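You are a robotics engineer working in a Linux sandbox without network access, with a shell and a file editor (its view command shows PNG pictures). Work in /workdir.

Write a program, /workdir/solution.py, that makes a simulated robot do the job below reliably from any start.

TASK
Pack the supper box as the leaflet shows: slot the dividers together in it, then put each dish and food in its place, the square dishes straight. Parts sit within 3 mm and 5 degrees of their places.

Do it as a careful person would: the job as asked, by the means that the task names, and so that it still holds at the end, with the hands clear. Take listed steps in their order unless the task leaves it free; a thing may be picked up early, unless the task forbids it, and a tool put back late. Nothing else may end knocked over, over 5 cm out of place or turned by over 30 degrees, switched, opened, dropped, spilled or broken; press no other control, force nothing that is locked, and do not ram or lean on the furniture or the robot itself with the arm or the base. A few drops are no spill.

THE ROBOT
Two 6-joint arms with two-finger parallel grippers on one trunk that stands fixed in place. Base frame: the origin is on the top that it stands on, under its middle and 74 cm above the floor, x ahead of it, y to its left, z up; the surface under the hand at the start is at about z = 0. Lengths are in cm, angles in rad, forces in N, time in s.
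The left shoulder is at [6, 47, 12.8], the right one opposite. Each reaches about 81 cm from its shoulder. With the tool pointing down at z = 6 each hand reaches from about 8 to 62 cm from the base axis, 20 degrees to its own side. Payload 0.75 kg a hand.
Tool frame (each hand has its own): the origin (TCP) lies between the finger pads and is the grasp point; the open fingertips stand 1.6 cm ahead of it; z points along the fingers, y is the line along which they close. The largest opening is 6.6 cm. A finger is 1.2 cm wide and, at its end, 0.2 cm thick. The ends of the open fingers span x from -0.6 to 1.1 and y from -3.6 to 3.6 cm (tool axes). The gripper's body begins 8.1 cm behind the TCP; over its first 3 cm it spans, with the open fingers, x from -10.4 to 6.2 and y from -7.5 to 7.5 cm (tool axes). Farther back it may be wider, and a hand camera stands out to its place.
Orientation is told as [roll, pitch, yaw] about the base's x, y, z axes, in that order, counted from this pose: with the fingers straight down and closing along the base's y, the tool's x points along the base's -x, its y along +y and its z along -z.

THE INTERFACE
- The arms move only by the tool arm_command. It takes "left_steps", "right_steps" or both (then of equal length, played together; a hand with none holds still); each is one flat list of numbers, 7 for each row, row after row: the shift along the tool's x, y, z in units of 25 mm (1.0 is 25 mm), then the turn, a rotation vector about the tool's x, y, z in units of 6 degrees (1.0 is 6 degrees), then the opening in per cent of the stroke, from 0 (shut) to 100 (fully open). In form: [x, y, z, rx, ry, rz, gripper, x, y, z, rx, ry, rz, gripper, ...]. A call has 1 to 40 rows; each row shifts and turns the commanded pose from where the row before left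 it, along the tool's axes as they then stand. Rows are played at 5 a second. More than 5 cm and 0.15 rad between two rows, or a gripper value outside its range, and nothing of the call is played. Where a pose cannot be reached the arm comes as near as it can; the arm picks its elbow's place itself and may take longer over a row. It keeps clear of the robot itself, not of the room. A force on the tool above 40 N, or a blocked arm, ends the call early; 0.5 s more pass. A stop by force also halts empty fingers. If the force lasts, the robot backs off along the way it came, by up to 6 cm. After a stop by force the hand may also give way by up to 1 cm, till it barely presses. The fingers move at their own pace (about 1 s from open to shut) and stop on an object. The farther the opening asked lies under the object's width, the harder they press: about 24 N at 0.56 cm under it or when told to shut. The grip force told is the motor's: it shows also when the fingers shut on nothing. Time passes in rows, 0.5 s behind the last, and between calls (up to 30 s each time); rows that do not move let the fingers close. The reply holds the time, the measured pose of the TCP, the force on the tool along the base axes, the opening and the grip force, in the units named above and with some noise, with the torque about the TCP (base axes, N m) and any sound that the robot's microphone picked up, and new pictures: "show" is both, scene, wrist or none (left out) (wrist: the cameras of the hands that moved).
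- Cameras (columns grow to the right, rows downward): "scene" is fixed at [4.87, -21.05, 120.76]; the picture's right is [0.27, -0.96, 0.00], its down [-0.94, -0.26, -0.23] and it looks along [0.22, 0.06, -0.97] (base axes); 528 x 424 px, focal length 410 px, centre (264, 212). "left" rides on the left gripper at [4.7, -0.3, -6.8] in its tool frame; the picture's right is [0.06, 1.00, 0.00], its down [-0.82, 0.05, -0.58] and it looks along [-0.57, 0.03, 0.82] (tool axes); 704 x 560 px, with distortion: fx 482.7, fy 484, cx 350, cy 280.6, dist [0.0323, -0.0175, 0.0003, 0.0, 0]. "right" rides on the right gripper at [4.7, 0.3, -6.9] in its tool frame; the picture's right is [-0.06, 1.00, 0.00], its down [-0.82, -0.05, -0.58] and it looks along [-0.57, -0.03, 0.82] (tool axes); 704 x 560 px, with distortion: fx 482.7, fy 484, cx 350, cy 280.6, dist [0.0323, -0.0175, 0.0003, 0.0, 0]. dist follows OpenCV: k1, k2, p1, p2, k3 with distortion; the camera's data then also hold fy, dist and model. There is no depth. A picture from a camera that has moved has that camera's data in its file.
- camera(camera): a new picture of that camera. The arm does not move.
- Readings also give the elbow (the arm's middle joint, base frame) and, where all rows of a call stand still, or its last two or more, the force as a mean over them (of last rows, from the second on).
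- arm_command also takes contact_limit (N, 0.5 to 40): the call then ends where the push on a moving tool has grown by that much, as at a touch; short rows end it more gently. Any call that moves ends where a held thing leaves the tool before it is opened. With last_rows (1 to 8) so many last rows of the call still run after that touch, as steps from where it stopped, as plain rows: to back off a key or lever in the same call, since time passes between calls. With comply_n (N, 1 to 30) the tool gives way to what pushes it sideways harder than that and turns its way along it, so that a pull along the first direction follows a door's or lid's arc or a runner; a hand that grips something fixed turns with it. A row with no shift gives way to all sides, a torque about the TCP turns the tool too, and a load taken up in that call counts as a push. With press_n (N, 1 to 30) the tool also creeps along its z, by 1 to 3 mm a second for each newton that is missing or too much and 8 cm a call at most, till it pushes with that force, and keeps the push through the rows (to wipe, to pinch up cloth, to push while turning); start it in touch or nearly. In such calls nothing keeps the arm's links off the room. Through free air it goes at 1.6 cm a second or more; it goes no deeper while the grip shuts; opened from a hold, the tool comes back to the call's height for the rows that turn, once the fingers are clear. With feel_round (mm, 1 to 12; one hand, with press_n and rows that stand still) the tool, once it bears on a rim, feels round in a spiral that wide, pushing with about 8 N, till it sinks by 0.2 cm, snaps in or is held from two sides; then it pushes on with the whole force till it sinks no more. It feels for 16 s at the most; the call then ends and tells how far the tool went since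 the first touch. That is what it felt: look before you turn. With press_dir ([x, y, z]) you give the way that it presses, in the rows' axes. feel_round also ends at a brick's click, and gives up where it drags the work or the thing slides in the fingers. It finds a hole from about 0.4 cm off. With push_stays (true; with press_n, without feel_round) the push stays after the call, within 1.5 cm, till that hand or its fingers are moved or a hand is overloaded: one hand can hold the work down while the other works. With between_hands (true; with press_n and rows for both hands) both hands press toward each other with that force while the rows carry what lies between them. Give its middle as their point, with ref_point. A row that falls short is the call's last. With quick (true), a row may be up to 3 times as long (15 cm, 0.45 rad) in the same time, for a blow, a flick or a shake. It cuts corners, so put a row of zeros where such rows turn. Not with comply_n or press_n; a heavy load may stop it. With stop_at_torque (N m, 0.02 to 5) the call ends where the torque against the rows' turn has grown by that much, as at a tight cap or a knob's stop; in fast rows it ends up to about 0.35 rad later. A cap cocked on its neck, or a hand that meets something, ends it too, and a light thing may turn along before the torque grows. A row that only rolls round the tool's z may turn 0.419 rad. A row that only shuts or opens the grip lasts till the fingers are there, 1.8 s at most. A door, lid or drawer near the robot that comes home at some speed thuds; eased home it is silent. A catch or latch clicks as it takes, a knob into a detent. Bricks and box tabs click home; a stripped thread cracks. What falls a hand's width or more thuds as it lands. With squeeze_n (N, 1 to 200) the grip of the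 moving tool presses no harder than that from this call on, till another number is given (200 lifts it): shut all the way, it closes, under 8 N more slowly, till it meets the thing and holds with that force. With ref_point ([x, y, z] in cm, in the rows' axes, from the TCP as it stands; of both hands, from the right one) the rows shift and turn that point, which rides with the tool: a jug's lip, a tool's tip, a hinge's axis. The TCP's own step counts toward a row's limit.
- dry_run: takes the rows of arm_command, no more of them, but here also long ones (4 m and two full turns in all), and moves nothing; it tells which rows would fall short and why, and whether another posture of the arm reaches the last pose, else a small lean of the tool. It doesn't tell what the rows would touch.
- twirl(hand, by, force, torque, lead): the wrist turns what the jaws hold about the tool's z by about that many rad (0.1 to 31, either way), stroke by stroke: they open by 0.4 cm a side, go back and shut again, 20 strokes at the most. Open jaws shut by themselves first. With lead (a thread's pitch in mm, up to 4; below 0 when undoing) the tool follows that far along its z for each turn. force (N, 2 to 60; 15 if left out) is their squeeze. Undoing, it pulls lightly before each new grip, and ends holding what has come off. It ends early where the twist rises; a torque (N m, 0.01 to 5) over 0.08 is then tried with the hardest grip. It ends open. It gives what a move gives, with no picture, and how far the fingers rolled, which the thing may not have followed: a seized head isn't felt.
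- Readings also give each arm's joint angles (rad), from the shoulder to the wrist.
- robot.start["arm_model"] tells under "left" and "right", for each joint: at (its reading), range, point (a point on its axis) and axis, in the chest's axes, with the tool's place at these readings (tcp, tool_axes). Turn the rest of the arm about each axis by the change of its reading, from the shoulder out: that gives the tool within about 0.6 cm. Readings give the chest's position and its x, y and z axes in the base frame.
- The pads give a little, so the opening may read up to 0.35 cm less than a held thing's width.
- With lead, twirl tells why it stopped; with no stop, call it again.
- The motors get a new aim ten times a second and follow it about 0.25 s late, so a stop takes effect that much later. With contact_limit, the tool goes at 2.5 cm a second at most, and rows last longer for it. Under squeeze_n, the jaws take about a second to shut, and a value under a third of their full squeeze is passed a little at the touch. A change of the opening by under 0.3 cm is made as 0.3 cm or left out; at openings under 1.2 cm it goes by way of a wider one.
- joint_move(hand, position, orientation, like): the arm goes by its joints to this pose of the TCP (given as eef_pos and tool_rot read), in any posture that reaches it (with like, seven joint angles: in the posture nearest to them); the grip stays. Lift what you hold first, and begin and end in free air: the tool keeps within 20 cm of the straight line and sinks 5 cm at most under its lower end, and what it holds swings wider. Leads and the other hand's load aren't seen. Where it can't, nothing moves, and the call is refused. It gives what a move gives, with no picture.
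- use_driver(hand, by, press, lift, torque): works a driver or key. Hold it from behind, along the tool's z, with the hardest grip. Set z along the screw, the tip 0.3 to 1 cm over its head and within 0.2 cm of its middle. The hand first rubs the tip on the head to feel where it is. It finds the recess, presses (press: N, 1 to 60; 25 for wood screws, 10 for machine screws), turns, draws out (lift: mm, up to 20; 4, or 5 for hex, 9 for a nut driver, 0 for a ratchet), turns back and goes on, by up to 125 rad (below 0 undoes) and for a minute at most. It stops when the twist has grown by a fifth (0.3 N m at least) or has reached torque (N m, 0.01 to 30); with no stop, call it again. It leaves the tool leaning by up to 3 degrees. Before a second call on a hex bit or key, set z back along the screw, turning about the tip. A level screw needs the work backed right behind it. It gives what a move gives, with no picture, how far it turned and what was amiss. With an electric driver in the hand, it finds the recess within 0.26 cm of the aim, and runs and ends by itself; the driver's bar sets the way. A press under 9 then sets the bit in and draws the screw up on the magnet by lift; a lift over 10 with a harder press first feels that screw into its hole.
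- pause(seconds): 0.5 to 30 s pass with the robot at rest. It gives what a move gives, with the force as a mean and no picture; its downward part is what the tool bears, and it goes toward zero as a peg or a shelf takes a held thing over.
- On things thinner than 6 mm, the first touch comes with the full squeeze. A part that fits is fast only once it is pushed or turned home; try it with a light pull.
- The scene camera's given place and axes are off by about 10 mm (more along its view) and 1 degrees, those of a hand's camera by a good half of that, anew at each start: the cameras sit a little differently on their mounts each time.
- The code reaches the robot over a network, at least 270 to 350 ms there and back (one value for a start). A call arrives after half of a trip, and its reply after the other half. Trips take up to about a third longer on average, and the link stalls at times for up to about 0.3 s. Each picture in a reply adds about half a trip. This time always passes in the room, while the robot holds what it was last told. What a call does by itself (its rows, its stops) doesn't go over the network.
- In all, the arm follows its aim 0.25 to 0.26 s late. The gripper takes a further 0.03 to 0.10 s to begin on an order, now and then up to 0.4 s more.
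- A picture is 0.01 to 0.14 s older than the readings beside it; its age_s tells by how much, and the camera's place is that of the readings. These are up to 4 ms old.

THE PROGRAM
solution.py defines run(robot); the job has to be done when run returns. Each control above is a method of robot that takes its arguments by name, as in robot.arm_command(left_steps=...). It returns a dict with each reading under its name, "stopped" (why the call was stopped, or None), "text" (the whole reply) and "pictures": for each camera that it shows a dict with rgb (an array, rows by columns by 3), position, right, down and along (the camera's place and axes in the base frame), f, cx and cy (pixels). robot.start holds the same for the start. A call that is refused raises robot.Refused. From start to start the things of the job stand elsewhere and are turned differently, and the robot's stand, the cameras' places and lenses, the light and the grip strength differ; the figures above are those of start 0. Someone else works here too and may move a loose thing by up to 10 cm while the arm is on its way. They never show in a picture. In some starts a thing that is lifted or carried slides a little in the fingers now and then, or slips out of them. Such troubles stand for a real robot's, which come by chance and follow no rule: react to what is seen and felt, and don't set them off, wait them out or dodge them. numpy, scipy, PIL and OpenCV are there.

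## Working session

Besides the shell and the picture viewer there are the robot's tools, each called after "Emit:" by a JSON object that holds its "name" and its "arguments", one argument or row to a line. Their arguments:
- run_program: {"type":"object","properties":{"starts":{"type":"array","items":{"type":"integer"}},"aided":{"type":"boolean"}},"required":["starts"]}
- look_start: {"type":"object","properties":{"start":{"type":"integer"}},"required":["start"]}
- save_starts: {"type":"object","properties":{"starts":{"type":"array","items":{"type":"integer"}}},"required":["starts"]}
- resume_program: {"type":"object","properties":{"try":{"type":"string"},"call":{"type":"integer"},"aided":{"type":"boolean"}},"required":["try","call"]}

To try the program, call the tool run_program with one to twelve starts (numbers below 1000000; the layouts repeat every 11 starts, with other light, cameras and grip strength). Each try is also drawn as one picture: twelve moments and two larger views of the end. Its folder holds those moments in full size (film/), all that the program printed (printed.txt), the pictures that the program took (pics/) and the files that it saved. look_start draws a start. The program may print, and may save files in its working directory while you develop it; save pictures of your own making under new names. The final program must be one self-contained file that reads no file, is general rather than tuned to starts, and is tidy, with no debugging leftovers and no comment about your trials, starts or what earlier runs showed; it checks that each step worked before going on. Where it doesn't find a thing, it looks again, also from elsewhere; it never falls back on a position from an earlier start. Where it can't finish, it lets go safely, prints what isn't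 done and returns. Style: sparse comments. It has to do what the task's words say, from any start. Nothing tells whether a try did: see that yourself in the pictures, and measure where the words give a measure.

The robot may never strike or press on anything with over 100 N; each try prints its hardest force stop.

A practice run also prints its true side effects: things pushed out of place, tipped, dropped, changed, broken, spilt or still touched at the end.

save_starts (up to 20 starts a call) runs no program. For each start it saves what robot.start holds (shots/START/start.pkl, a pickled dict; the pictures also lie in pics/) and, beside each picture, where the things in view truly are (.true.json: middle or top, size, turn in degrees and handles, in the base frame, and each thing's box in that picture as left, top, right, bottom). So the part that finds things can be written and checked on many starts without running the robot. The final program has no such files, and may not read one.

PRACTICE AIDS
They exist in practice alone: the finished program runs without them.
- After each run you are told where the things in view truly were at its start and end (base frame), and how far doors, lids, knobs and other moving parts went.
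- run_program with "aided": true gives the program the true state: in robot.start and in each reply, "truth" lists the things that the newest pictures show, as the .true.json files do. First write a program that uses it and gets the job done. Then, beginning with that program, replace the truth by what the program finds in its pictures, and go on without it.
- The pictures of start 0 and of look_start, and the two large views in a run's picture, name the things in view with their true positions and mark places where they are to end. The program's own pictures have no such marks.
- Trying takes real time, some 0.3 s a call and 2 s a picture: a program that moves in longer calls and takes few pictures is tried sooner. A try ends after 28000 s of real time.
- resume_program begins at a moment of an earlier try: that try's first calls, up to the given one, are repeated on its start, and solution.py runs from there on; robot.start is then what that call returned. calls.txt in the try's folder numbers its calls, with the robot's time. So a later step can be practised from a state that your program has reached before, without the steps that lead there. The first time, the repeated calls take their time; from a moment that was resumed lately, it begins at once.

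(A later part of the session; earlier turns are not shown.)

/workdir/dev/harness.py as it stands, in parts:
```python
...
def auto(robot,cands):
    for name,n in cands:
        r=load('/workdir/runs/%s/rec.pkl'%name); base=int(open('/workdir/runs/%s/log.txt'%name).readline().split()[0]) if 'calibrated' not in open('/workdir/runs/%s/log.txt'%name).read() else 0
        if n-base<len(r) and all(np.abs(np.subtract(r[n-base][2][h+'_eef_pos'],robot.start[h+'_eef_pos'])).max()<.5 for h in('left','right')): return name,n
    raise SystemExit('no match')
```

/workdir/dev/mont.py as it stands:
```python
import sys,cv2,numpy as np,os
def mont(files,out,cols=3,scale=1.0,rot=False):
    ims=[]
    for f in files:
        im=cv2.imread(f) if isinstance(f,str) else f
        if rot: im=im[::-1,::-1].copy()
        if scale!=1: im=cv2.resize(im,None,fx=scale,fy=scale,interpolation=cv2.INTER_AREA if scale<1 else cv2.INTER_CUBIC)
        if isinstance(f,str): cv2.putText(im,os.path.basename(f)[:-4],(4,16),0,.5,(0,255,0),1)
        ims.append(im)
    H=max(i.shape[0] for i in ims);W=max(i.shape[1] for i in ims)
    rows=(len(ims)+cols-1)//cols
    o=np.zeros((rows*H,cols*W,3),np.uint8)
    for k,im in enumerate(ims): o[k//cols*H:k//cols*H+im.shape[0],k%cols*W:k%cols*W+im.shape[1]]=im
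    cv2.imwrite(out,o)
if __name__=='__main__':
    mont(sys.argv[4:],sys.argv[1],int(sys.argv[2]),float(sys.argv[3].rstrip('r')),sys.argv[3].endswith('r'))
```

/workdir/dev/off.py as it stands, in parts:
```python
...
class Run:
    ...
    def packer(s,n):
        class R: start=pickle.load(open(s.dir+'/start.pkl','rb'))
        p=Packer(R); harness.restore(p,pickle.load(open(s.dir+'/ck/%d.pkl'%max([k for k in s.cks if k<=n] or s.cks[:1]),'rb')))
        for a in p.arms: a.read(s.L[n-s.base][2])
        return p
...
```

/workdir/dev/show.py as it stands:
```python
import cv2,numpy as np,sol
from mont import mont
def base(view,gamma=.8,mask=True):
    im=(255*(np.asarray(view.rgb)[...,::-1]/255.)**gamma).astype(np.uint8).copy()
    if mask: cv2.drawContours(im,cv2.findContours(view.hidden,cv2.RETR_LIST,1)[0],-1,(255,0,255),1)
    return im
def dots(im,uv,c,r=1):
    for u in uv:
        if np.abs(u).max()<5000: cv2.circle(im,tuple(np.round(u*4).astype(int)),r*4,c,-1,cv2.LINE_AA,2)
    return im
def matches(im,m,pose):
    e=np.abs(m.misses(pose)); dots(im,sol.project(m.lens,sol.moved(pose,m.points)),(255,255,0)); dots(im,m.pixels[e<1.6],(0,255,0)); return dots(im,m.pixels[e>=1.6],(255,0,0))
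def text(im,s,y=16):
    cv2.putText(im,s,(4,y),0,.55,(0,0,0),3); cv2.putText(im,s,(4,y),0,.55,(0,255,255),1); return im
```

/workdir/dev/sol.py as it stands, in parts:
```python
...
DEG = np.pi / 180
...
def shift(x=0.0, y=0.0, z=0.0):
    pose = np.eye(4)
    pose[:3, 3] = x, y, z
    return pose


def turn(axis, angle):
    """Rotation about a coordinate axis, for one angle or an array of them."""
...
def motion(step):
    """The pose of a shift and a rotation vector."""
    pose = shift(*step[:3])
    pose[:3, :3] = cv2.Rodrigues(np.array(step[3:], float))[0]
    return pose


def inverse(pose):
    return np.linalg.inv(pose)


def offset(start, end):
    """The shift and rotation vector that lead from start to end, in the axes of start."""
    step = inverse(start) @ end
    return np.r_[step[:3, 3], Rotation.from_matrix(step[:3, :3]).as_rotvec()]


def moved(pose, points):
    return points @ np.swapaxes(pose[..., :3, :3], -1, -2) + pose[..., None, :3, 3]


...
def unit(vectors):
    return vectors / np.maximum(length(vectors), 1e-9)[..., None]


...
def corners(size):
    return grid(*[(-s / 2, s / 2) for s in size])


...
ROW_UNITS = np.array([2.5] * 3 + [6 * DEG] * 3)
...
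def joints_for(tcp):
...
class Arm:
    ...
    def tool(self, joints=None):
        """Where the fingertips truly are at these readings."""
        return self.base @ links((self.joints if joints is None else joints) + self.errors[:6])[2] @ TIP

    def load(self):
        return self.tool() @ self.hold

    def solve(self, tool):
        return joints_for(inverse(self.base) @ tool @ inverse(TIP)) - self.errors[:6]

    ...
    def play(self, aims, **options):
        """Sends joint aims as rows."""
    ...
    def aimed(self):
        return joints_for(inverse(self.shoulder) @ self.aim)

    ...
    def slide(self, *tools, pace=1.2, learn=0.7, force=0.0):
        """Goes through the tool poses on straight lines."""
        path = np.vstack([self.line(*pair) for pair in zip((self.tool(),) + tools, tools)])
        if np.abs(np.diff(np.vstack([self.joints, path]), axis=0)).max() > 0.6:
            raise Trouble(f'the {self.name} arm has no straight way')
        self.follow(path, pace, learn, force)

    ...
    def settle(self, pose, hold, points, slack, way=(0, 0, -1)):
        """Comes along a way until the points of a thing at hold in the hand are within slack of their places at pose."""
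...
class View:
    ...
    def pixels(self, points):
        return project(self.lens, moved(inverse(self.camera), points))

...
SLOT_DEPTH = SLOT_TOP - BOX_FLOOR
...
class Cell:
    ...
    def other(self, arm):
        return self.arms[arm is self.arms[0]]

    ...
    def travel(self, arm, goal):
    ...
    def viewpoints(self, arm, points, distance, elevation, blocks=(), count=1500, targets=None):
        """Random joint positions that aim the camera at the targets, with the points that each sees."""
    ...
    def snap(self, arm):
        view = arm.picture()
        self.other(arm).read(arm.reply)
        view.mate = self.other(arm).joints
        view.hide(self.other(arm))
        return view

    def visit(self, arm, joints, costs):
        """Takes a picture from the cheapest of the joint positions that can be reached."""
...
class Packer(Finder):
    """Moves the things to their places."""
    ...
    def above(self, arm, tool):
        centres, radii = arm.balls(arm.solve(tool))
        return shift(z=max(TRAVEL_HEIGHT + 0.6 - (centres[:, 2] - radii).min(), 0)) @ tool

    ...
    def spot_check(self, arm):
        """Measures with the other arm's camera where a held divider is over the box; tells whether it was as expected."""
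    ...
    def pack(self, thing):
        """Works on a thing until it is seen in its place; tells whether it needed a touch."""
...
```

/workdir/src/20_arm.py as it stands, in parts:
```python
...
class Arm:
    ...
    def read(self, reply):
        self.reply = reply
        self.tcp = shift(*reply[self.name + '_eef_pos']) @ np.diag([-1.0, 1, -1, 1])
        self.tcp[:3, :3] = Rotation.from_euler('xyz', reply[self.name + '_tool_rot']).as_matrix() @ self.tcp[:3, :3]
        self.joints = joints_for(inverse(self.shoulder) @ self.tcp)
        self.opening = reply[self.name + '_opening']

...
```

```bash
cd /workdir; grep -v " step " runs/032_start44/log.txt | cut -c1-200
```

```text
107 t300 r0 deliver long divider left 1.05 4.90
110 t309 r7 swing left [ 0.07 -1.81 1.03 -1.2 -0.75 0.28] [0.03 1. 0.52 0.4 0.22 0.02]
116 t326 r23 anchor 0.96 221 [ 0. -0.01 0.02] [ 0.02 -0.19 0.09]
116 t326 r23 anchor 0.93 133 [-0.03 -0.04 -0.01] [-0.02 0.2 -0.09]
116 t326 r23 watch long divider 0.99 True <37.40 -15.06 8.19 y-67.1 t3.0> [-0. 0.01 -0.01] [-0.06 0.09 -0.07] TRUE d[-0.08 -0.1 0.01] y0.2 t3
117 t329 r25 settle left 0 [0.08 0.17 0.16]
118 t331 r27 settle left 1 [0.04 0.02 0.18]
119 t333 r29 settle left 2 [0.03 0.19 0.03]
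120 t335 r31 settle left 3 [0.01 0.13 0.06]
121 t337 r33 settle left 4 [0.05 0.29 0.1 ]
122 t339 r34 settle left 5 [0.13 0.22 0.07]
122 t339 r34 hover [[-0.13 -0.22 -0.05] [-0.13 -0.14 -0.07]] True
127 t360 r53 anchor 0.94 222 [-0.04 -0.07 0.01] [-0. -0.15 -0.02]
127 t360 r53 anchor 0.95 151 [ 0.01 -0.02 0.01] [-0.01 0.19 -0.13]
127 t360 r53 watch long divider 0.95 True <37.39 -14.85 7.37 y-66.7 t3.1> [ 0.02 0.04 -0.03] [-0.05 0.05 -0.02] TRUE d[-0.07 -0.09 0.03] y-0.2 t3
128 t362 r55 settle left 0 [0.02 0.22 0.08]
129 t364 r56 settle left 1 [0.19 0.16 0.16]
130 t366 r58 settle left 2 [0.03 0.21 0.2 ]
131 t368 r60 settle left 3 [0.15 0.14 0.29]
132 t371 r62 settle left 4 [0.01 0.19 0.05]
133 t373 r63 settle left 5 [0.01 0.14 0.06]
133 t373 r63 hover [[-0.01 0.14 -0.06] [-0.01 0.13 -0.05]] True
134 t382 r70 felt 1.00 [ 0.64 0.37 -0.61] -1.50 1.80 1.50
139 t401 r87 anchor 0.96 195 [0.02 0.01 0.05] [-0.05 -0.14 0.05]
139 t401 r87 anchor 0.86 168 [-0.02 -0.05 -0.01] [ 0.01 0.16 -0.2 ]
139 t401 r87 watch long divider 0.82 True <38.09 -15.60 5.48 y-67.1 t3.8> [-0.05 -0.08 0.06] [ 0.1 -6.23 -0.18] TRUE d[ 0.02 -0.02 -0.08] y0.2 t4
139 t401 r87 ends [[ 0.78 0.33 -1.4 ] [ 0.73 0.26 0.36]]
140 t405 r90 PRINT Packing the long divider: the long divider did not enter its slots.
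141 t406 r91 deliver long divider left inf -1.00
141 t406 r92 meeting 7.33 4.14 [18.85 2.5 24.44] 3.15
145 t419 r103 swing left [ 0.44 -0.7 -1.07 -1.17 0.31 0.6 ] [0.07 0.65 0.57 0.27 0.17 0.04]
149 t430 r114 watch long divider 0.95 <17.74 3.84 24.30 y-64.3 t2.3> [-0.05 0.2 -0.17] [ 1.7 -0.17 0.01] TRUE d[-0.13 -0.26 -0. ] y-0.6 t1
152 t438 r120 swing right [-0.01 -1.28 0.67 0.6 -0.14 -0.13] [0.2 0.65 0.43 0.08 0.2 0.06]
154 t441 r123 take long divider 1.00 1.00 <17.69 3.89 24.30 y-64.6 t2.5> [-0.07 -0.02 -0. 0. 0. -0.01] TRUE d[-0.14 -0.2 0.1 ] y-0.3 t1
155 t443 r125 settle right 0 [0.18 0.1 0.08]
156 t445 r126 settle right 1 [0.18 0.11 0.18]
157 t448 r128 settle right 2 [0.02 0.01 0.08]
160 t453 r133 gripped 0.55 0.60 [-0.1 0.01 0.17 -0.02 0.01 -0.01]
162 t458 r137 deliver long divider right 0.03 3.78
162 t458 r137 meeting 2.34 4.32 [36.17 1.87 22.44] 4.90
166 t469 r147 swing right [-0.08 -1.67 1.39 1.08 -0.58 -0.78] [0.13 0.9 0.54 0.3 0.27 0.06]
170 t479 r157 watch long divider 0.95 <36.45 1.11 22.57 y-76.9 t1.6> [ 0.09 -0.12 0.3 ] [-5.4 -1.26 0.29] TRUE d[-0.08 -0.08 -0.17] y0.0 t5
173 t490 r166 swing left [ 0.26 -0.48 -0.68 -0.91 0.28 -0.05] [0.16 0.82 0.71 0.2 0.17 0.23]
175 t494 r170 take long divider 0.95 1.00 <36.23 1.05 22.51 y-77.0 t1.5> [ 0.01 -0.23 -0.06 0. 0. -0. ] TRUE d[0.01 0.12 0.09] y0.1 t5
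176 t496 r172 settle left 0 [0.01 0.05 0.17]
177 t499 r173 settle left 1 [0.34 0.04 0.34]
178 t501 r175 settle left 2 [0.2 0.09 0.37]
179 t503 r176 settle left 3 [0.28 0.16 0.38]
180 t505 r178 settle left 4 [0.07 0.26 0.16]
181 t507 r180 settle left 5 [0.02 0.17 0.2 ]
184 t512 r184 gripped 0.55 0.60 [ 0.04 0.06 0.04 -0. 0.01 -0.01]
186 t517 r188 deliver long divider left 0.96 4.71
190 t530 r201 swing left [-0.23 -1.68 0.13 -0.54 -0.09 -0.52] [0.14 0.97 0.38 0.13 0.14 0.14]
196 t541 r212 anchor 0.97 197 [-0.02 -0.06 0.03] [ 0.03 -0.11 0.04]
196 t541 r212 anchor 0.97 231 [-0.07 -0.07 -0.01] [ 0.07 -0.15 -0.03]
196 t541 r212 watch long divider 0.78 True <37.46 -14.73 7.59 y-66.6 t1.3> [-0.09 0.09 -0.83] [ 0.16 -3.9 0.1 ] TRUE d[ 0.15 -0.15 1.01] y0.7 t2
197 t543 r214 settle left 0 [0.04 0.03 0.09]
197 t543 r214 hover [[ 0.04 -0.01 -0.09] [ 0.04 0.03 -0.07]] False
202 t556 r227 anchor 0.98 195 [-0.03 -0.03 0.01] [ 0.01 -0.2 -0.01]
202 t556 r227 anchor 0.78 170 [ 0.03 -0.05 -0.01] [-0.07 0.15 -0.16]
202 t556 r227 watch long divider 0.96 True <37.52 -15.28 8.51 y-66.6 t5.4> [ 0.15 -0.1 1.06] [0. 2.71 0.41] TRUE d[-0.06 -0.02 -0.01] y-0.3 t6
203 t558 r230 settle left 0 [0.01 0.07 0.04]
203 t558 r230 hover [[-0.01 0.03 -0.03] [-0.01 0.07 0.04]] False
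208 t572 r243 anchor 0.98 215 [-0.05 -0.06 0.01] [ 0. -0.13 0.01]
208 t572 r243 anchor 0.98 172 [-0.09 -0.05 0.05] [ 0.06 0.04 -0.11]
208 t572 r243 watch long divider 0.99 True <37.54 -14.94 7.23 y-66.9 t3.1> [-0.03 0.02 -0.08] [ 0.1 0.26 -0. ] TRUE d[ 0.06 -0.08 0.07] y0.0 t3
209 t575 r245 settle left 0 [0.08 0.06 0.1 ]
209 t575 r245 hover [[ 0.08 -0.04 0.1 ] [ 0.08 -0.06 0.05]] True
210 t584 r252 felt 1.00 [ 0.83 -0.16 -0.47] -3.60 8.30 -0.20
215 t593 r262 anchor 0.93 177 [-0.04 -0.01 0.01] [-0.02 -0.11 0.07]
215 t593 r262 anchor 0.95 218 [-0.05 -0.08 -0.02] [ 0. -0.24 -0.06]
215 t593 r262 watch long divider 0.75 True <37.83 -16.04 6.07 y-67.3 t3.2> [-0.1 -0.03 0.03] [ 0.03 -5.6 -0.32] TRUE d[0.1 0.01 0.03] y0.4 t3
215 t593 r262 ends [[ 1.05 -0.04 -0.67] [ 1.01 -0.21 0.81]]
216 t596 r265 PRINT Packing the long divider: the long divider did not enter its slots.
217 t598 r266 deliver long divider left inf -1.00
217 t598 r267 meeting 7.34 4.22 [18.75 2.8 21.79] 9.23
221 t611 r278 swing left [ 0.23 -1.05 -0.56 -1.09 0.02 0.7 ] [0.1 0.61 0.36 0.33 0.09 0. ]
225 t620 r286 watch long divider 0.99 <17.55 3.55 21.62 y-53.8 t6.3> [-0.08 0.08 -0.23] [-1.05 0.07 -0.17] TRUE d[ 0.03 -0.15 0.18] y-0.1 t7
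228 t627 r292 swing right [-0.08 -1.17 0.68 0.96 -0.11 -0.17] [0.12 0.89 0.79 0.32 0.38 0.15]
230 t630 r295 take long divider 1.00 1.00 <17.67 3.44 21.60 y-53.8 t6.3> [ 0.15 0.03 -0.02 -0. -0.01 0. ] TRUE d[-0.21 -0.12 0.3 ] y-0.1 t7
231 t633 r297 settle right 0 [0.25 0.06 0.47]
232 t635 r298 settle right 1 [0.19 0.04 0.25]
233 t637 r300 settle right 2 [0.22 0.08 0.15]
234 t639 r302 settle right 3 [0.15 0.04 0.19]
237 t644 r306 gripped 0.52 0.60 [-0.15 -0. 0.17 0. -0. 0. ]
239 t649 r310 deliver long divider right 0.03 3.74
239 t649 r310 meeting 2.32 4.35 [19.14 1.33 24.13] 3.79
243 t659 r318 swing right [-0.08 -0.98 0.38 1.11 0.11 -0.57] [0.21 0.66 0.36 0.29 0.11 0.17]
247 t667 r326 watch long divider 0.97 <19.37 0.68 24.11 y-55.1 t2.6> [-0.02 -0.2 -0.15] [-0.27 0.18 0.21] TRUE d[-0.2 -0.01 0.59] y0.2 t2
250 t675 r332 swing left [ 0.65 -0.85 -0.52 -1.26 -0.1 0.76] [0.06 0.54 0.42 0.34 0.19 0.06]
252 t679 r336 take long divider 0.70 1.00 <19.35 0.65 24.18 y-54.7 t2.8> [ 0.01 -0.04 0.07 -0. 0. 0.01] TRUE d[-0.13 -0.03 0.62] y-0.2 t2
253 t681 r338 settle left 0 [0.15 0.06 0.19]
254 t683 r339 settle left 1 [0.07 0.11 0.01]
257 t688 r344 gripped 0.52 0.60 [-0.04 0.05 0.18 0.01 -0.02 -0. ]
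259 t693 r348 deliver long divider left 1.04 4.78
262 t704 r357 swing left [-0.02 -1.9 0.69 -0.95 -0.38 -0.19] [0.15 1.01 0.34 0.07 0.04 0.23]
268 t716 r369 anchor 0.97 218 [-0.05 -0.09 0.04] [-0.04 -0.14 -0.03]
268 t716 r369 anchor 0.89 80 [-0.04 -0.05 -0.03] [-0.05 0.05 0.03]
268 t716 r369 watch long divider 0.90 True <37.40 -15.00 9.44 y-66.1 t3.6> [-0.01 -0.02 0.77] [-0.1 0.76 0.45] TRUE d[ 0.02 -0.02 -0.04] y0.2 t4
269 t719 r372 settle left 0 [0.01 0.28 0.14]
270 t721 r373 settle left 1 [0.05 0.09 0.25]
271 t723 r375 settle left 2 [0.09 0.08 0.11]
271 t723 r375 hover [[-0.09 0.07 0.11] [-0.09 0.08 -0.04]] False
276 t732 r384 anchor 0.97 213 [-0.02 -0.08 0.03] [ 0. -0.14 -0.04]
276 t732 r384 anchor 0.97 231 [-0.07 -0.06 0.01] [ 0.01 -0.14 -0.04]
276 t732 r384 watch long divider 0.74 True <37.60 -14.87 7.28 y-66.6 t2.8> [-0. -0.01 -0.1 ] [ 0.03 -0.24 0.19] TRUE d[ 0.05 -0.04 0.02] y-0.3 t3
277 t735 r386 settle left 0 [0.07 0.08 0.08]
277 t735 r386 hover [[ 0.07 0.08 -0.08] [ 0.07 0.05 -0.01]] True
278 t744 r393 felt 1.00 [ 0.68 -0.03 -0.69] -4.30 7.20 0.40
283 t757 r405 anchor 0.95 173 [-0.15 -0.06 0.01] [-0.06 -0.12 0.01]
283 t757 r405 anchor 0.91 173 [-0.11 0.01 -0.04] [ 0.14 0.21 -0.22]
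283 t757 r406 watch long divider 0.97 True <37.81 -15.68 5.54 y-66.9 t4.0> [-0.14 0.03 0.05] [-0.05 -6.36 0.14] TRUE d[-0.06 -0.01 -0.04] y0.0 t4
283 t757 r406 ends [[ 0.76 -0.01 -1.41] [ 0.69 -0.01 0.49]]
284 t761 r408 PRINT Packing the long divider: the long divider did not enter its slots.
285 t763 r410 deliver long divider left inf -1.00
285 t763 r410 meeting 7.33 3.03 [21.14 2.94 25.64] 6.51
289 t776 r421 swing left [ 0.41 -0.75 -1.03 -1.19 0.38 0.77] [0.09 0.63 0.53 0.23 0.01 0.16]
293 t785 r430 watch long divider 0.74 <19.63 3.71 25.41 y-66.1 t3.3> [-0.01 0.11 -0.78] [ 1.05 -1.03 -0.04] TRUE d[-0.1 -0.15 0.69] y0.2 t4
296 t797 r439 swing right [-0.22 -0.85 0.11 1.06 0.31 -0.18] [0.14 0.65 0.33 0.32 0.09 0.02]
298 t800 r442 take long divider 0.76 1.00 <19.56 3.67 25.45 y-66.2 t2.6> [ 0. -0.08 0.04 0. -0.01 -0. ] TRUE d[-0.15 -0.17 0.65] y0.3 t4
299 t803 r444 settle right 0 [0.23 0.12 0.02]
300 t805 r446 settle right 1 [0.09 0.06 0.02]
303 t810 r450 gripped 0.52 0.60 [ 0.01 -0.05 0.17 0.01 -0.02 -0.01]
305 t815 r454 deliver long divider right 0.03 3.07
305 t815 r455 meeting 2.31 4.24 [26.82 6.24 27.76] 2.49
309 t826 r463 swing right [-0.23 -1.46 0.53 1.22 0.03 -0.32] [0.08 0.71 0.42 0.13 0.09 0.02]
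313 t835 r472 watch long divider 0.91 <27.08 5.49 27.26 y-88.1 t3.0> [ 0.09 -0.27 0.47] [-0.27 0.66 0.54] TRUE d[-0.17 -0.03 0.14] y0.2 t3
316 t847 r480 swing left [ 0.91 -0.14 -1.1 -1.36 0.97 0.5 ] [0.07 0.5 0.51 0.19 0.16 0.26]
318 t850 r483 take long divider 0.89 1.00 <27.14 5.49 27.32 y-88.0 t2.9> [-0. 0.07 0.06 -0. 0.01 0. ] TRUE d[-0.07 -0.09 0.28] y0.1 t3
319 t853 r484 settle left 0 [0.08 0.07 0.03]
322 t858 r488 gripped 0.52 0.60 [ 0.02 -0.02 0.03 -0. -0.01 0.01]
324 t862 r492 deliver long divider left 0.96 4.74
327 t874 r501 swing left [ 0.15 -1.86 0.54 -0.88 -0.27 -0.1 ] [0.04 1. 0.33 0.31 0.08 0.12]
333 t889 r515 anchor 0.96 194 [-0.12 -0.05 0.01] [ 0.02 -0.14 0.04]
333 t889 r515 anchor 0.87 143 [-0.17 -0.15 -0.02] [-0.46 0.21 -0.21]
333 t889 r515 watch long divider 0.78 True <37.62 -14.73 8.69 y-66.1 t3.2> [-0.05 -0.03 0.35] [0.06 0.05 0.41] TRUE d[-0.02 -0.03 0.01] y0.2 t3
334 t892 r517 settle left 0 [0.02 0.13 0.26]
335 t894 r519 settle left 1 [0.12 0.25 0.1 ]
336 t896 r520 settle left 2 [0.21 0.35 0.08]
337 t898 r522 settle left 3 [0.09 0.02 0.1 ]
337 t898 r522 hover [[ 0.09 0.02 -0.01] [ 0.09 -0.02 0.1 ]] True
342 t910 r532 anchor 0.97 184 [-0.14 -0.09 0.03] [-0.03 -0.08 -0.06]
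342 t910 r532 anchor 0.97 171 [-0.11 -0.03 0.02] [-0.02 0.16 -0.08]
342 t910 r532 watch long divider 0.78 True <37.60 -14.95 7.33 y-67.4 t2.7> [-0.02 0.09 -0.03] [ 0.17 -0.21 -0.45] TRUE d[ 0.06 -0.05 -0.03] y0.5 t3
343 t912 r534 settle left 0 [0.03 0.1 0.04]
344 t914 r536 settle left 1 [0.03 0.18 0.16]
345 t916 r537 settle left 2 [0.04 0.17 0.04]
346 t918 r539 settle left 3 [0.04 0.15 0.02]
347 t920 r540 settle left 4 [0.03 0.14 0.06]
348 t922 r542 settle left 5 [0.15 0.14 0.13]
348 t922 r542 hover [[-0.15 -0.14 0.02] [-0.15 -0.13 -0.13]] False
353 t931 r551 anchor 0.98 198 [-0.11 -0.02 0.05] [-0.05 -0.04 -0.06]
353 t931 r551 anchor 0.95 168 [-0.16 -0.1 -0.03] [ 0.01 -0.24 -0.2 ]
353 t931 r551 watch long divider 0.97 True <37.33 -15.06 7.47 y-66.2 t3.6> [ 0. -0.12 0.09] [-0.04 0.62 0.66] TRUE d[-0. 0.06 -0.07] y-0.7 t3
354 t934 r553 settle left 0 [0.03 0.15 0.05]
355 t936 r555 settle left 1 [0.16 0.18 0.11]
356 t938 r557 settle left 2 [0.06 0.03 0.2 ]
356 t938 r557 hover [[-0.06 -0.03 -0.13] [-0.06 -0.02 -0.2 ]] False
361 t948 r566 anchor 0.97 226 [-0.16 -0.06 0.02] [ 0.03 -0.18 -0.04]
361 t948 r566 anchor 0.94 143 [-0.14 -0.03 -0.06] [ 0.15 0.15 -0.13]
361 t948 r567 watch long divider 0.95 True <37.62 -15.03 7.31 y-67.0 t2.3> [ 0.02 0.06 -0.03] [-0.04 -0.41 -0.23] TRUE d[-0.02 -0.04 -0.01] y0.1 t2
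362 t950 r568 settle left 0 [0.02 0.35 0.12]
363 t953 r570 settle left 1 [0.03 0.11 0.12]
364 t955 r572 settle left 2 [0.11 0.02 0.01]
364 t955 r572 hover [[ 0.11 -0.02 0.01] [ 0.11 -0.01 0. ]] True
365 t964 r579 felt 1.00 [ 0.56 0.21 -0.22] -6.20 11.80 3.10
370 t976 r592 anchor 0.98 173 [-0.67 -0.1 0.04] [-0.04 -0.07 0.04]
370 t976 r592 anchor 0.87 154 [-0.64 -0.04 0.03] [ 0.07 0.17 -0.12]
370 t976 r593 watch long divider 0.78 True <37.70 -14.98 5.66 y-66.4 t1.6> [-0.63 -0.01 -0.03] [-0.03 -3.82 0.01] TRUE d[ 0.17 0.01 -0.06] y0.5 t2
370 t976 r593 ends [[-0.03 0.05 -0.72] [-0.05 0.29 0.04]]
371 t979 r596 PRINT Packing the long divider: the long divider did not enter its slots.
371 t979 r596 ABORT 
```

```bash
cd /workdir; cat > dev/x4.py <<'E'
import sol; from sol import *
from mont import mont
import show
def insert(self, arm, place):
    note=sol.note
    thing, span = arm.held, arm.held.ends[1, 0]
    lead = np.sign((place - arm.shoulder)[:2, 3] @ place[:2, 0])
    hover = place @ shift(-0.2 * lead, 0, SLOT_DEPTH + 1.2) @ turn(Y, 0.7 * lead / span)
    way = place[:3, :3] @ (0.4 * lead, 0, -1)
    self.travel(arm, arm.solve(self.above(arm, hover @ inverse(arm.hold))))
    arm.slide(shift(z=1.0) @ hover @ inverse(arm.hold))
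    self.spot_check(arm)
    o=self.other(arm); end=moved(place,np.array([[lead*(span-.3),0,SLOT_DEPTH-1.8]]))
    J,C,S=self.viewpoints(o,end+corners((2,2,1)),(15,19),(25,45),self.furniture,8000)
    ray=unit(C[:,:3,3]-end)@place[:3,:3]
    v=self.visit(o,J,np.where(S.all(1),np.abs(ray[:,0]*lead+.35),np.inf))
    arm.settle(hover, arm.hold, thing.ends, [0.1, 0.08, 0.15], way)
    ims=[]; A=arm.aim; w=0.3 / span / abs(arm.tool()[2, 2])
    for s in range(11):
        if s:
            aims=[shift(*1.9*way * k / 40) @ A @ turn(Z, w * np.sin(k * np.pi / 4)) for k in range(4*s-3, 4*s+1)]
            arm.play(joints_for(inverse(arm.shoulder) @ aims))
        e=moved(inverse(place) @ arm.load(), thing.ends) - thing.ends-[0,0,SLOT_DEPTH]
        v=self.snap(o); c=v.pixels(end)[0].astype(int)
        note('X',s,e,(arm.aimed()-arm.joints-arm.sag)/DEG)
        im=np.pad(v.rgb,((99,99),(99,99),(0,0)))[c[1]+99-60:c[1]+99+60,c[0]+99-65:c[0]+99+65]
        ims.append(cv2.resize(np.uint8(255*(im/255.)**.6),None,fx=3,fy=3,interpolation=cv2.INTER_CUBIC))
    ims.append(cv2.resize(v.rgb,ims[0].shape[1::-1]))
    cv2.imwrite('x4.png',np.vstack([np.hstack(ims[k:k+4]) for k in (0,4,8)])[...,::-1])
    raise KeyboardInterrupt
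def body(p):
    Packer.insert=insert
    try: p.pack(p.things[0])
    except KeyboardInterrupt: pass
E
cat > solution.py <<'E'
import sys; sys.path.insert(0,'/workdir/dev'); import harness, x4
def run(robot): harness.go(robot,resume=harness.auto(robot,[('029_start44',107),('029_start45',107),('029_start47',109),('029_start51',108),('029_start50',105)]),body=x4.body,troubles=1)
E
```

```text
(no output)
```

Emit:
{"name": "resume_program", "arguments": {
  "try": "029_start44",
  "call": 107,
  "aided": true
}}

```text
start 44: the program ran to its end; ended at 374 s after 38 calls; force stops 0; side effects: sb long is still touched; picture: runs/033_start44/film.png
truly, at the start (base frame, cm): lacquer supper box middle [37.7, -15.2, 2.2], turned -67.0 degrees; long divider middle [43.4, 18.2, 2.4], turned -99.0 degrees; short divider middle [34.5, 19.6, 2.4], turned -99.0 degrees; short divider middle [38.9, 18.9, 2.4], turned -99.0 degrees; little blue bowl middle [11.2, 3.5, 1.3], turned -157.0 degrees; square white dish middle [3.3, 16.6, 0.9], turned 41.0 degrees; square green dish middle [17.5, 17.6, 0.9], turned -172.0 degrees; simmered radish round middle [49.9, -35.9, 1.6], turned -104.0 degrees; grilled salmon piece middle [47.9, -42.1, 1.2], turned 10.0 degrees; rolled omelette slice middle [29.3, -63.6, 1.2], turned 0.0 degrees; moulded rice cake middle [20.5, -58.0, 1.9], turned 84.0 degrees; lidded soy pot middle [35.1, -45.0, 3.7], turned 158.0 degrees; pink bean sweet middle [42.5, -61.2, 1.6], turned -164.0 degrees; food board middle [32.4, -46.0, 0.6], turned -90.0 degrees; pickled plums jar middle [68.9, 44.0, 4.3], turned -78.0 degrees; rice seasoning jar middle [67.7, 35.0, 4.8], turned -96.0 degrees
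truly, at the end (base frame, cm): lacquer supper box middle [37.8, -15.5, 2.2], turned -67.0 degrees; long divider middle [37.9, -15.9, 5.4], turned -67.0 degrees; short divider middle [34.3, 19.6, 2.4], turned -99.0 degrees; short divider middle [38.8, 18.9, 2.4], turned -99.0 degrees; little blue bowl middle [11.2, 3.5, 1.3], turned -157.0 degrees; square white dish middle [3.3, 16.6, 0.9], turned 41.0 degrees; square green dish middle [17.5, 17.6, 0.9], turned -172.0 degrees; simmered radish round middle [49.9, -35.9, 1.6], turned -104.0 degrees; grilled salmon piece middle [47.9, -42.1, 1.2], turned 10.0 degrees; rolled omelette slice middle [29.3, -63.6, 1.2], turned 0.0 degrees; moulded rice cake middle [20.5, -58.0, 1.9], turned 84.0 degrees; lidded soy pot middle [35.1, -45.0, 3.7], turned 158.0 degrees; pink bean sweet middle [42.5, -61.2, 1.6], turned -164.0 degrees; food board middle [32.4, -46.0, 0.6], turned -90.0 degrees; leaflet middle [65.6, -13.1, 13.3], turned -90.0 degrees; divider rack middle [38.8, 18.9, 0.8], turned -99.0 degrees
```

```bash
cd /workdir; grep -v " step " runs/033_start44/log.txt | cut -c1-200; ls runs/033_start44
```

```text
107 t300 r0 deliver long divider left 1.05 4.90
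110 t309 r8 swing left [ 0.04 -1.9 1.2 -1.17 -0.93 0.41] [0.12 1.08 0.61 0.23 0.33 0.09]
116 t324 r24 anchor 0.93 193 [-0.02 -0. 0.03] [-0. -0.12 0.13]
116 t324 r24 anchor 0.90 125 [-0.02 -0.03 -0. ] [-0.01 0.22 -0.24]
116 t324 r24 watch long divider 0.93 True <37.57 -14.96 8.27 y-67.2 t2.7> [-0.01 -0.01 0.01] [ 0.1 0.03 -0.22] TRUE d[-0.06 -0.07 -0.07] y0.3 t3
119 t332 r33 settle left 0 [0.05 0.22 0.06]
120 t334 r34 settle left 1 [0.06 0.29 0.06]
121 t336 r36 settle left 2 [0.06 0.12 0.12]
122 t339 r38 settle left 3 [0.04 0.15 0.11]
123 t341 r40 settle left 4 [0.08 0.24 0.12]
124 t343 r42 settle left 5 [0.06 0.23 0.27]
125 t344 r43 X 0 [[-0.21 -0.17 2.05] [-0.24 -0.23 0.77]] [-0.05 1.12 -0.59 -0.18 -0.24 -0.01]
127 t347 r46 X 1 [[-0.13 -0.13 1.77] [-0.16 -0.15 0.43]] [-0.04 0.85 -0.26 -0.42 -0.45 -0.02]
129 t350 r49 X 2 [[ 0.04 -0.17 1.58] [ 0. -0.2 0.18]] [-0.02 0.5 0.41 -0.37 -0.77 0.12]
131 t353 r53 X 3 [[ 0.13 -0.11 1.53] [ 0.1 -0.22 0.25]] [-0.07 0.63 0.46 -0.24 -0.91 -0.09]
133 t356 r57 X 4 [[ 0.26 -0.27 1.39] [ 0.23 -0.21 0.24]] [-0.02 0.79 0.26 -0.24 -0.47 0.26]
135 t359 r60 X 5 [[ 0.27 -0.09 1.13] [ 0.24 -0.15 -0.13]] [-0.16 0.76 0.17 -0.02 -0.66 -0.14]
137 t362 r64 X 6 [[ 0.29 -0.22 1.06] [ 0.26 -0.21 -0.15]] [-0.07 1.13 -0.31 -0.09 -0.43 0.07]
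139 t364 r67 X 7 [[ 0.31 -0.06 0.85] [ 0.28 -0.19 -0.36]] [-0.08 1.39 -0.83 -0.3 -0.14 -0.3 ]
141 t367 r70 X 8 [[ 0.49 -0.15 0.83] [ 0.47 -0.03 -0.38]] [-0.11 0.93 0.38 -0.39 -0.9 0.39]
143 t370 r73 X 9 [[ 0.67 0.04 0.71] [ 0.65 -0.23 -0.3 ]] [-0.12 1. 0.45 -0.26 -0.74 -0.53]
145 t373 r77 X 10 [[ 0.75 -0.17 0.32] [ 0.73 -0.03 -0.7 ]] [-0.13 1.08 -0.22 -0.13 -0.06 0.06]
calls.txt
ck
film
film.png
log.txt
ov
pics
printed.txt
rec.pkl
solution.py
start.pkl
x4.png
```

View /workdir/runs/033_start44/x4.png

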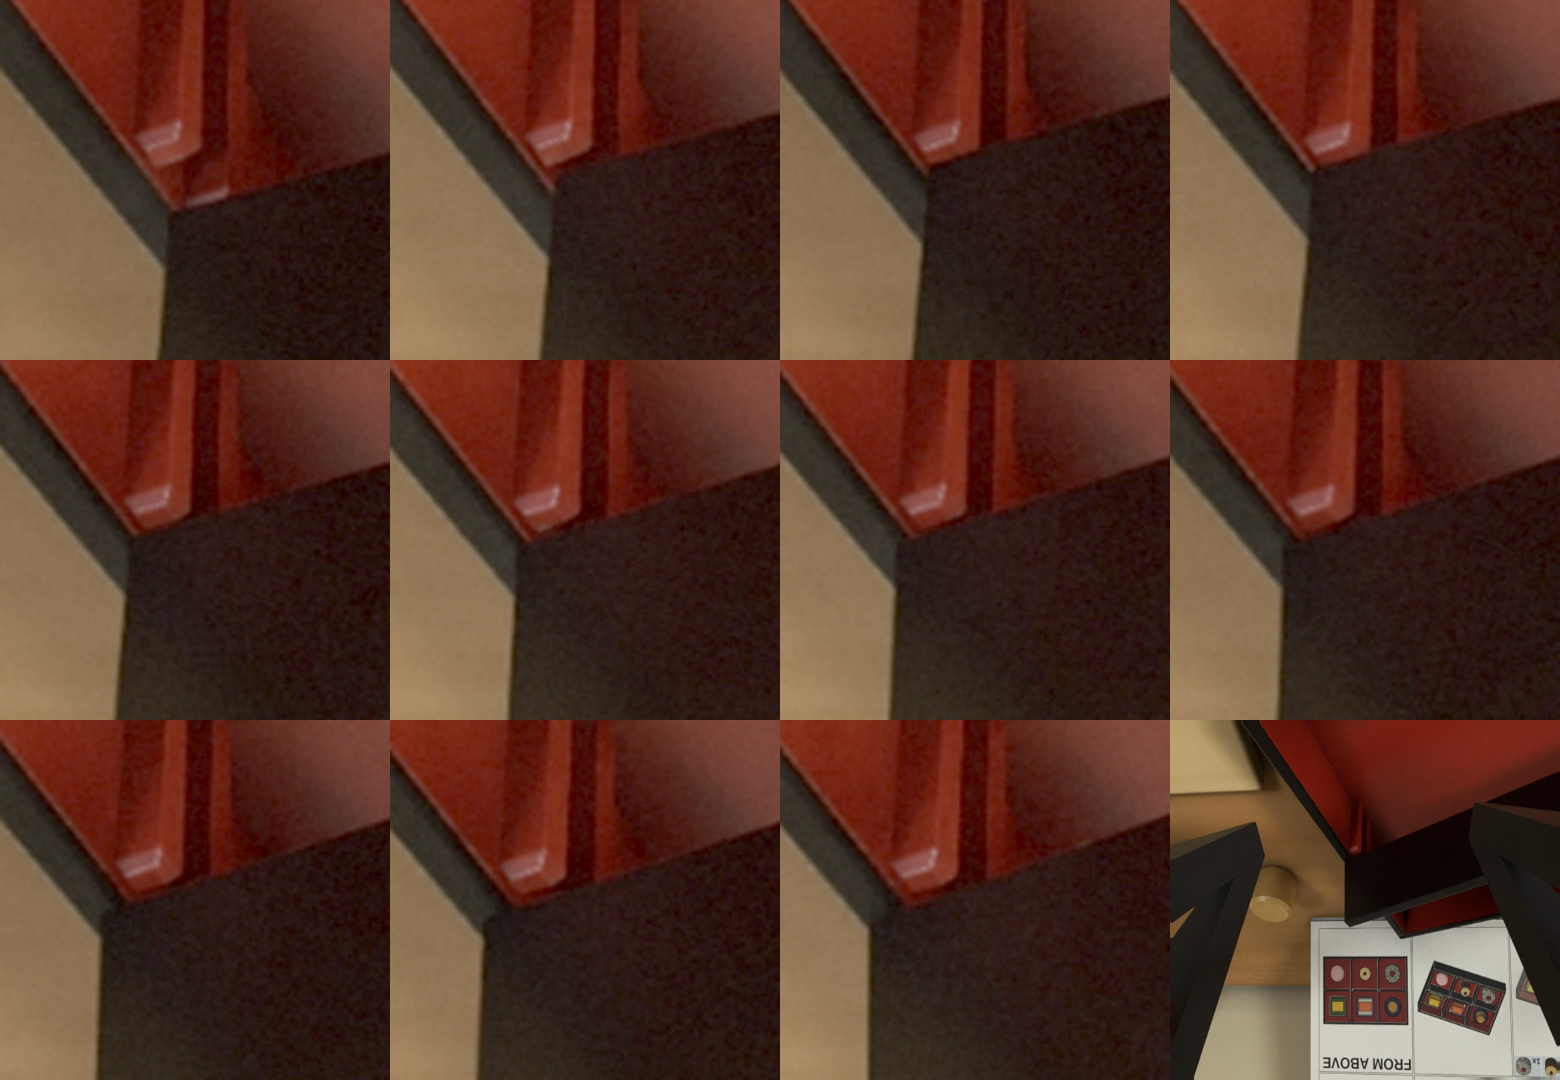

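```bash
cd /workdir; cat > w/t18.py <<'E'
exec(open('/workdir/dev/off.py').read())
R=Run('033_start44'); p=R.packer(107); a=p.arms[0]; aim=a.aim; q0=None
for n in range(108,146):
    nm,kw,r=R.L[n-R.base][:3]; st=kw.get('left_steps')
    for row in np.reshape(st or [],(-1,7)): aim=aim@motion(row[:6]*ROW_UNITS)
    a.read(r); A=joints_for(inverse(a.shoulder)@aim)
    if n==119: q0=a.joints; print(q0/DEG)
    if n>=119: print(n,len(st or [])//7,'aim',(A-q0)/DEG,'q',(a.joints-q0)/DEG,'d',offset(a.tcp,aim)/[1,1,1,DEG,DEG,DEG])
print(R.L[-3][2]['text'][:1200]); print(R.L[-4][1])
E
python3 w/t18.py
```

```text
[-62.55  51.47  43.08  -3.08  46.51   6.72]
119 6 aim [-0.16 -0.5  -0.2  -1.08 -0.5   0.29] q [0. 0. 0. 0. 0. 0.] d [-0.76 -0.42 -0.53  0.77 -1.29 -0.3 ]
120 6 aim [-0.16 -0.22 -0.78 -1.84 -0.02  0.65] q [-0.11  0.48 -1.01 -0.84  0.72  0.51] d [-0.7  -0.28 -0.55  0.63 -1.3  -0.48]
121 6 aim [ 0.13 -0.24 -0.75 -1.17  0.02  0.36] q [ 0.04  0.52 -0.86 -0.36  0.48  0.45] d [-0.72 -0.06 -0.66  0.43 -1.17 -0.69]
122 6 aim [ 0.11 -0.28 -0.81 -1.72  0.21  0.27] q [ 0.05  0.39 -1.06 -0.95  1.04  0.08] d [-0.68 -0.09 -0.52  0.4  -1.32 -0.35]
123 6 aim [ 0.08 -0.24 -0.75 -0.98  0.06  0.58] q [ 0.1   0.17 -0.19 -0.19  0.27  0.35] d [-0.82 -0.18 -0.59  0.48 -1.24 -0.25]
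124 6 aim [-0.21 -0.07 -1.21 -1.63  0.38  0.38] q [-0.1   0.34 -1.04 -0.76  0.77  0.36] d [-0.63 -0.33 -0.44  0.61 -1.05 -0.46]
125 0 aim [-0.21 -0.07 -1.21 -1.63  0.38  0.38] q [-0.12  0.35 -1.03 -0.7   0.69  0.27] d [-0.61 -0.32 -0.45  0.65 -0.99 -0.41]
126 4 aim [-0.22  0.25 -1.46 -1.63  0.31  0.39] q [-0.18  0.84 -1.44 -0.29  0.75  0.13] d [-0.69 -0.36 -0.54  0.91 -1.16 -0.59]
127 0 aim [-0.22  0.25 -1.46 -1.63  0.31  0.39] q [-0.14  0.93 -1.61 -0.47  0.83  0.28] d [-0.68 -0.36 -0.57  0.79 -1.16 -0.59]
128 4 aim [-0.22  0.57 -1.71 -1.63  0.24  0.39] q [-0.16  1.66 -2.65 -0.5   1.27  0.13] d [-0.63 -0.33 -0.63  0.73 -1.28 -0.46]
129 0 aim [-0.22  0.57 -1.71 -1.63  0.24  0.39] q [-0.17  1.61 -2.53 -0.52  1.08  0.14] d [-0.61 -0.32 -0.63  0.73 -1.16 -0.46]
130 4 aim [-0.23  0.9  -1.97 -1.63  0.17  0.39] q [-0.15  1.74 -2.72 -0.56  1.03  0.4 ] d [-0.51 -0.34 -0.47  0.72 -1.05 -0.68]
131 0 aim [-0.23  0.9  -1.97 -1.63  0.17  0.39] q [-0.13  1.81 -2.85 -0.65  1.16  0.34] d [-0.52 -0.34 -0.49  0.66 -1.11 -0.55]
132 4 aim [-0.24  1.23 -2.24 -1.63  0.11  0.39] q [-0.17  1.9  -2.79 -0.71  0.67 -0.05] d [-0.4  -0.3  -0.4   0.64 -0.76 -0.14]
133 0 aim [-0.24  1.23 -2.24 -1.63  0.11  0.39] q [-0.18  1.98 -2.91 -0.65  0.65 -0.01] d [-0.38 -0.31 -0.42  0.68 -0.71 -0.23]
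134 4 aim [-0.24  1.56 -2.52 -1.63  0.05  0.38] q [-0.06  2.33 -3.1  -0.8   0.78  0.42] d [-0.53 -0.41 -0.47  0.61 -0.99 -0.46]
135 0 aim [-0.24  1.56 -2.52 -1.63  0.05  0.38] q [-0.04  2.34 -3.1  -0.87  0.78  0.39] d [-0.53 -0.41 -0.48  0.57 -0.99 -0.37]
136 4 aim [-0.25  1.9  -2.8  -1.63 -0.    0.38] q [-0.16  2.26 -2.83 -0.71  0.47  0.11] d [-0.48 -0.31 -0.31  0.65 -0.88 -0.28]
137 0 aim [-0.25  1.9  -2.8  -1.63 -0.    0.38] q [-0.14  2.3  -2.9  -0.79  0.5   0.18] d [-0.48 -0.31 -0.33  0.59 -0.88 -0.28]
138 4 aim [-0.25  2.24 -3.09 -1.63 -0.05  0.38] q [-0.13  2.39 -2.67 -0.59  0.16  0.55] d [-0.54 -0.38 -0.29  0.76 -0.87 -0.77]
139 0 aim [-0.25  2.24 -3.09 -1.63 -0.05  0.38] q [-0.13  2.39 -2.67 -0.59  0.16  0.55] d [-0.54 -0.38 -0.29  0.76 -0.87 -0.77]
140 4 aim [-0.26  2.58 -3.39 -1.63 -0.1   0.38] q [-0.09  3.16 -4.13 -0.57  0.86 -0.17] d [-0.34 -0.45 -0.23  0.77 -0.88 -0.06]
141 0 aim [-0.26  2.58 -3.39 -1.63 -0.1   0.38] q [-0.11  3.19 -4.18 -0.5   0.88 -0.14] d [-0.33 -0.44 -0.24  0.81 -0.88 -0.15]
142 4 aim [-0.26  2.93 -3.7  -1.63 -0.14  0.38] q [-0.09  3.34 -4.26 -0.77  0.41  0.98] d [-0.18 -0.41 -0.15  0.67 -0.47 -1.07]
143 0 aim [-0.26  2.93 -3.7  -1.63 -0.14  0.38] q [-0.11  3.47 -4.56 -0.62  0.68  0.77] d [-0.18 -0.42 -0.15  0.75 -0.58 -0.98]
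144 4 aim [-0.27  3.28 -4.01 -1.63 -0.17  0.37] q [-0.13  3.79 -4.39 -0.55  0.08 -0.2 ] d [-0.3  -0.43 -0.31  0.83 -0.48 -0.05]
145 0 aim [-0.27  3.28 -4.01 -1.63 -0.17  0.37] q [-0.1   3.74 -4.2  -0.75 -0.04  0.19] d [-0.34 -0.42 -0.33  0.7  -0.48 -0.27]
time_s: 370.3
left_eef_pos: [37.58, -16.14, 7.94]
left_tool_rot: [0.024, -0.689, -1.206]
left_ft_force: [-5.4, 9.7, 3.6]
left_mean force: [-4.86, 9.95, 3.84]
left_wrist_torque: [-0.06, -0.06, -0.01]
left_opening: 0.52
left_grip_force: 21.4
left_joint angles: [1.094, 0.956, 0.0, 0.677, 0.065, 0.82, -0.133]
left_elbow: [18.79, 22.19, 25.2]
right_eef_pos: [36.3, -26.97, 10.07]
right_tool_rot: [-0.031, -0.368, -0.037]
right_ft_force: [-0.5, -0.6, -0.1]
right_mean force: [-0.15, -0.18, -0.03]
right_wrist_torque: [0.04, -0.02, -0.02]
right_opening: 6.61
right_grip_force: 0.0
right_joint angles: [0.735, -0.038, 0.0, 2.107, -0.368, 0.86, 0.99]
right_elbow: [9.6, -43.8, 43.0]
right joints allow a turn about the tool's z of: [1.92, -4.014]
chest position: [-0.0, 0.0, 12.79]
chest axes: [[1.0, 0.0, 0.0001], [0.0, 1.0, 0.0], [-0.0001, 0.0, 1.0]]
{'left_steps': [0.0064, 0.0002, 0.0194, 0.0, -0.0, 0.19, 0.0, 0.0064, 0.0001, 0.0195, 0.0, -0.0, 0.0787, 0.0, 0.0064, -0.0, 0.0194, 0.0, -0.0, -0.0787, 0.0, 0.0064, 0.0001, 0.0194, 0.0, -0.0, -0.19, 0.0]}
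```

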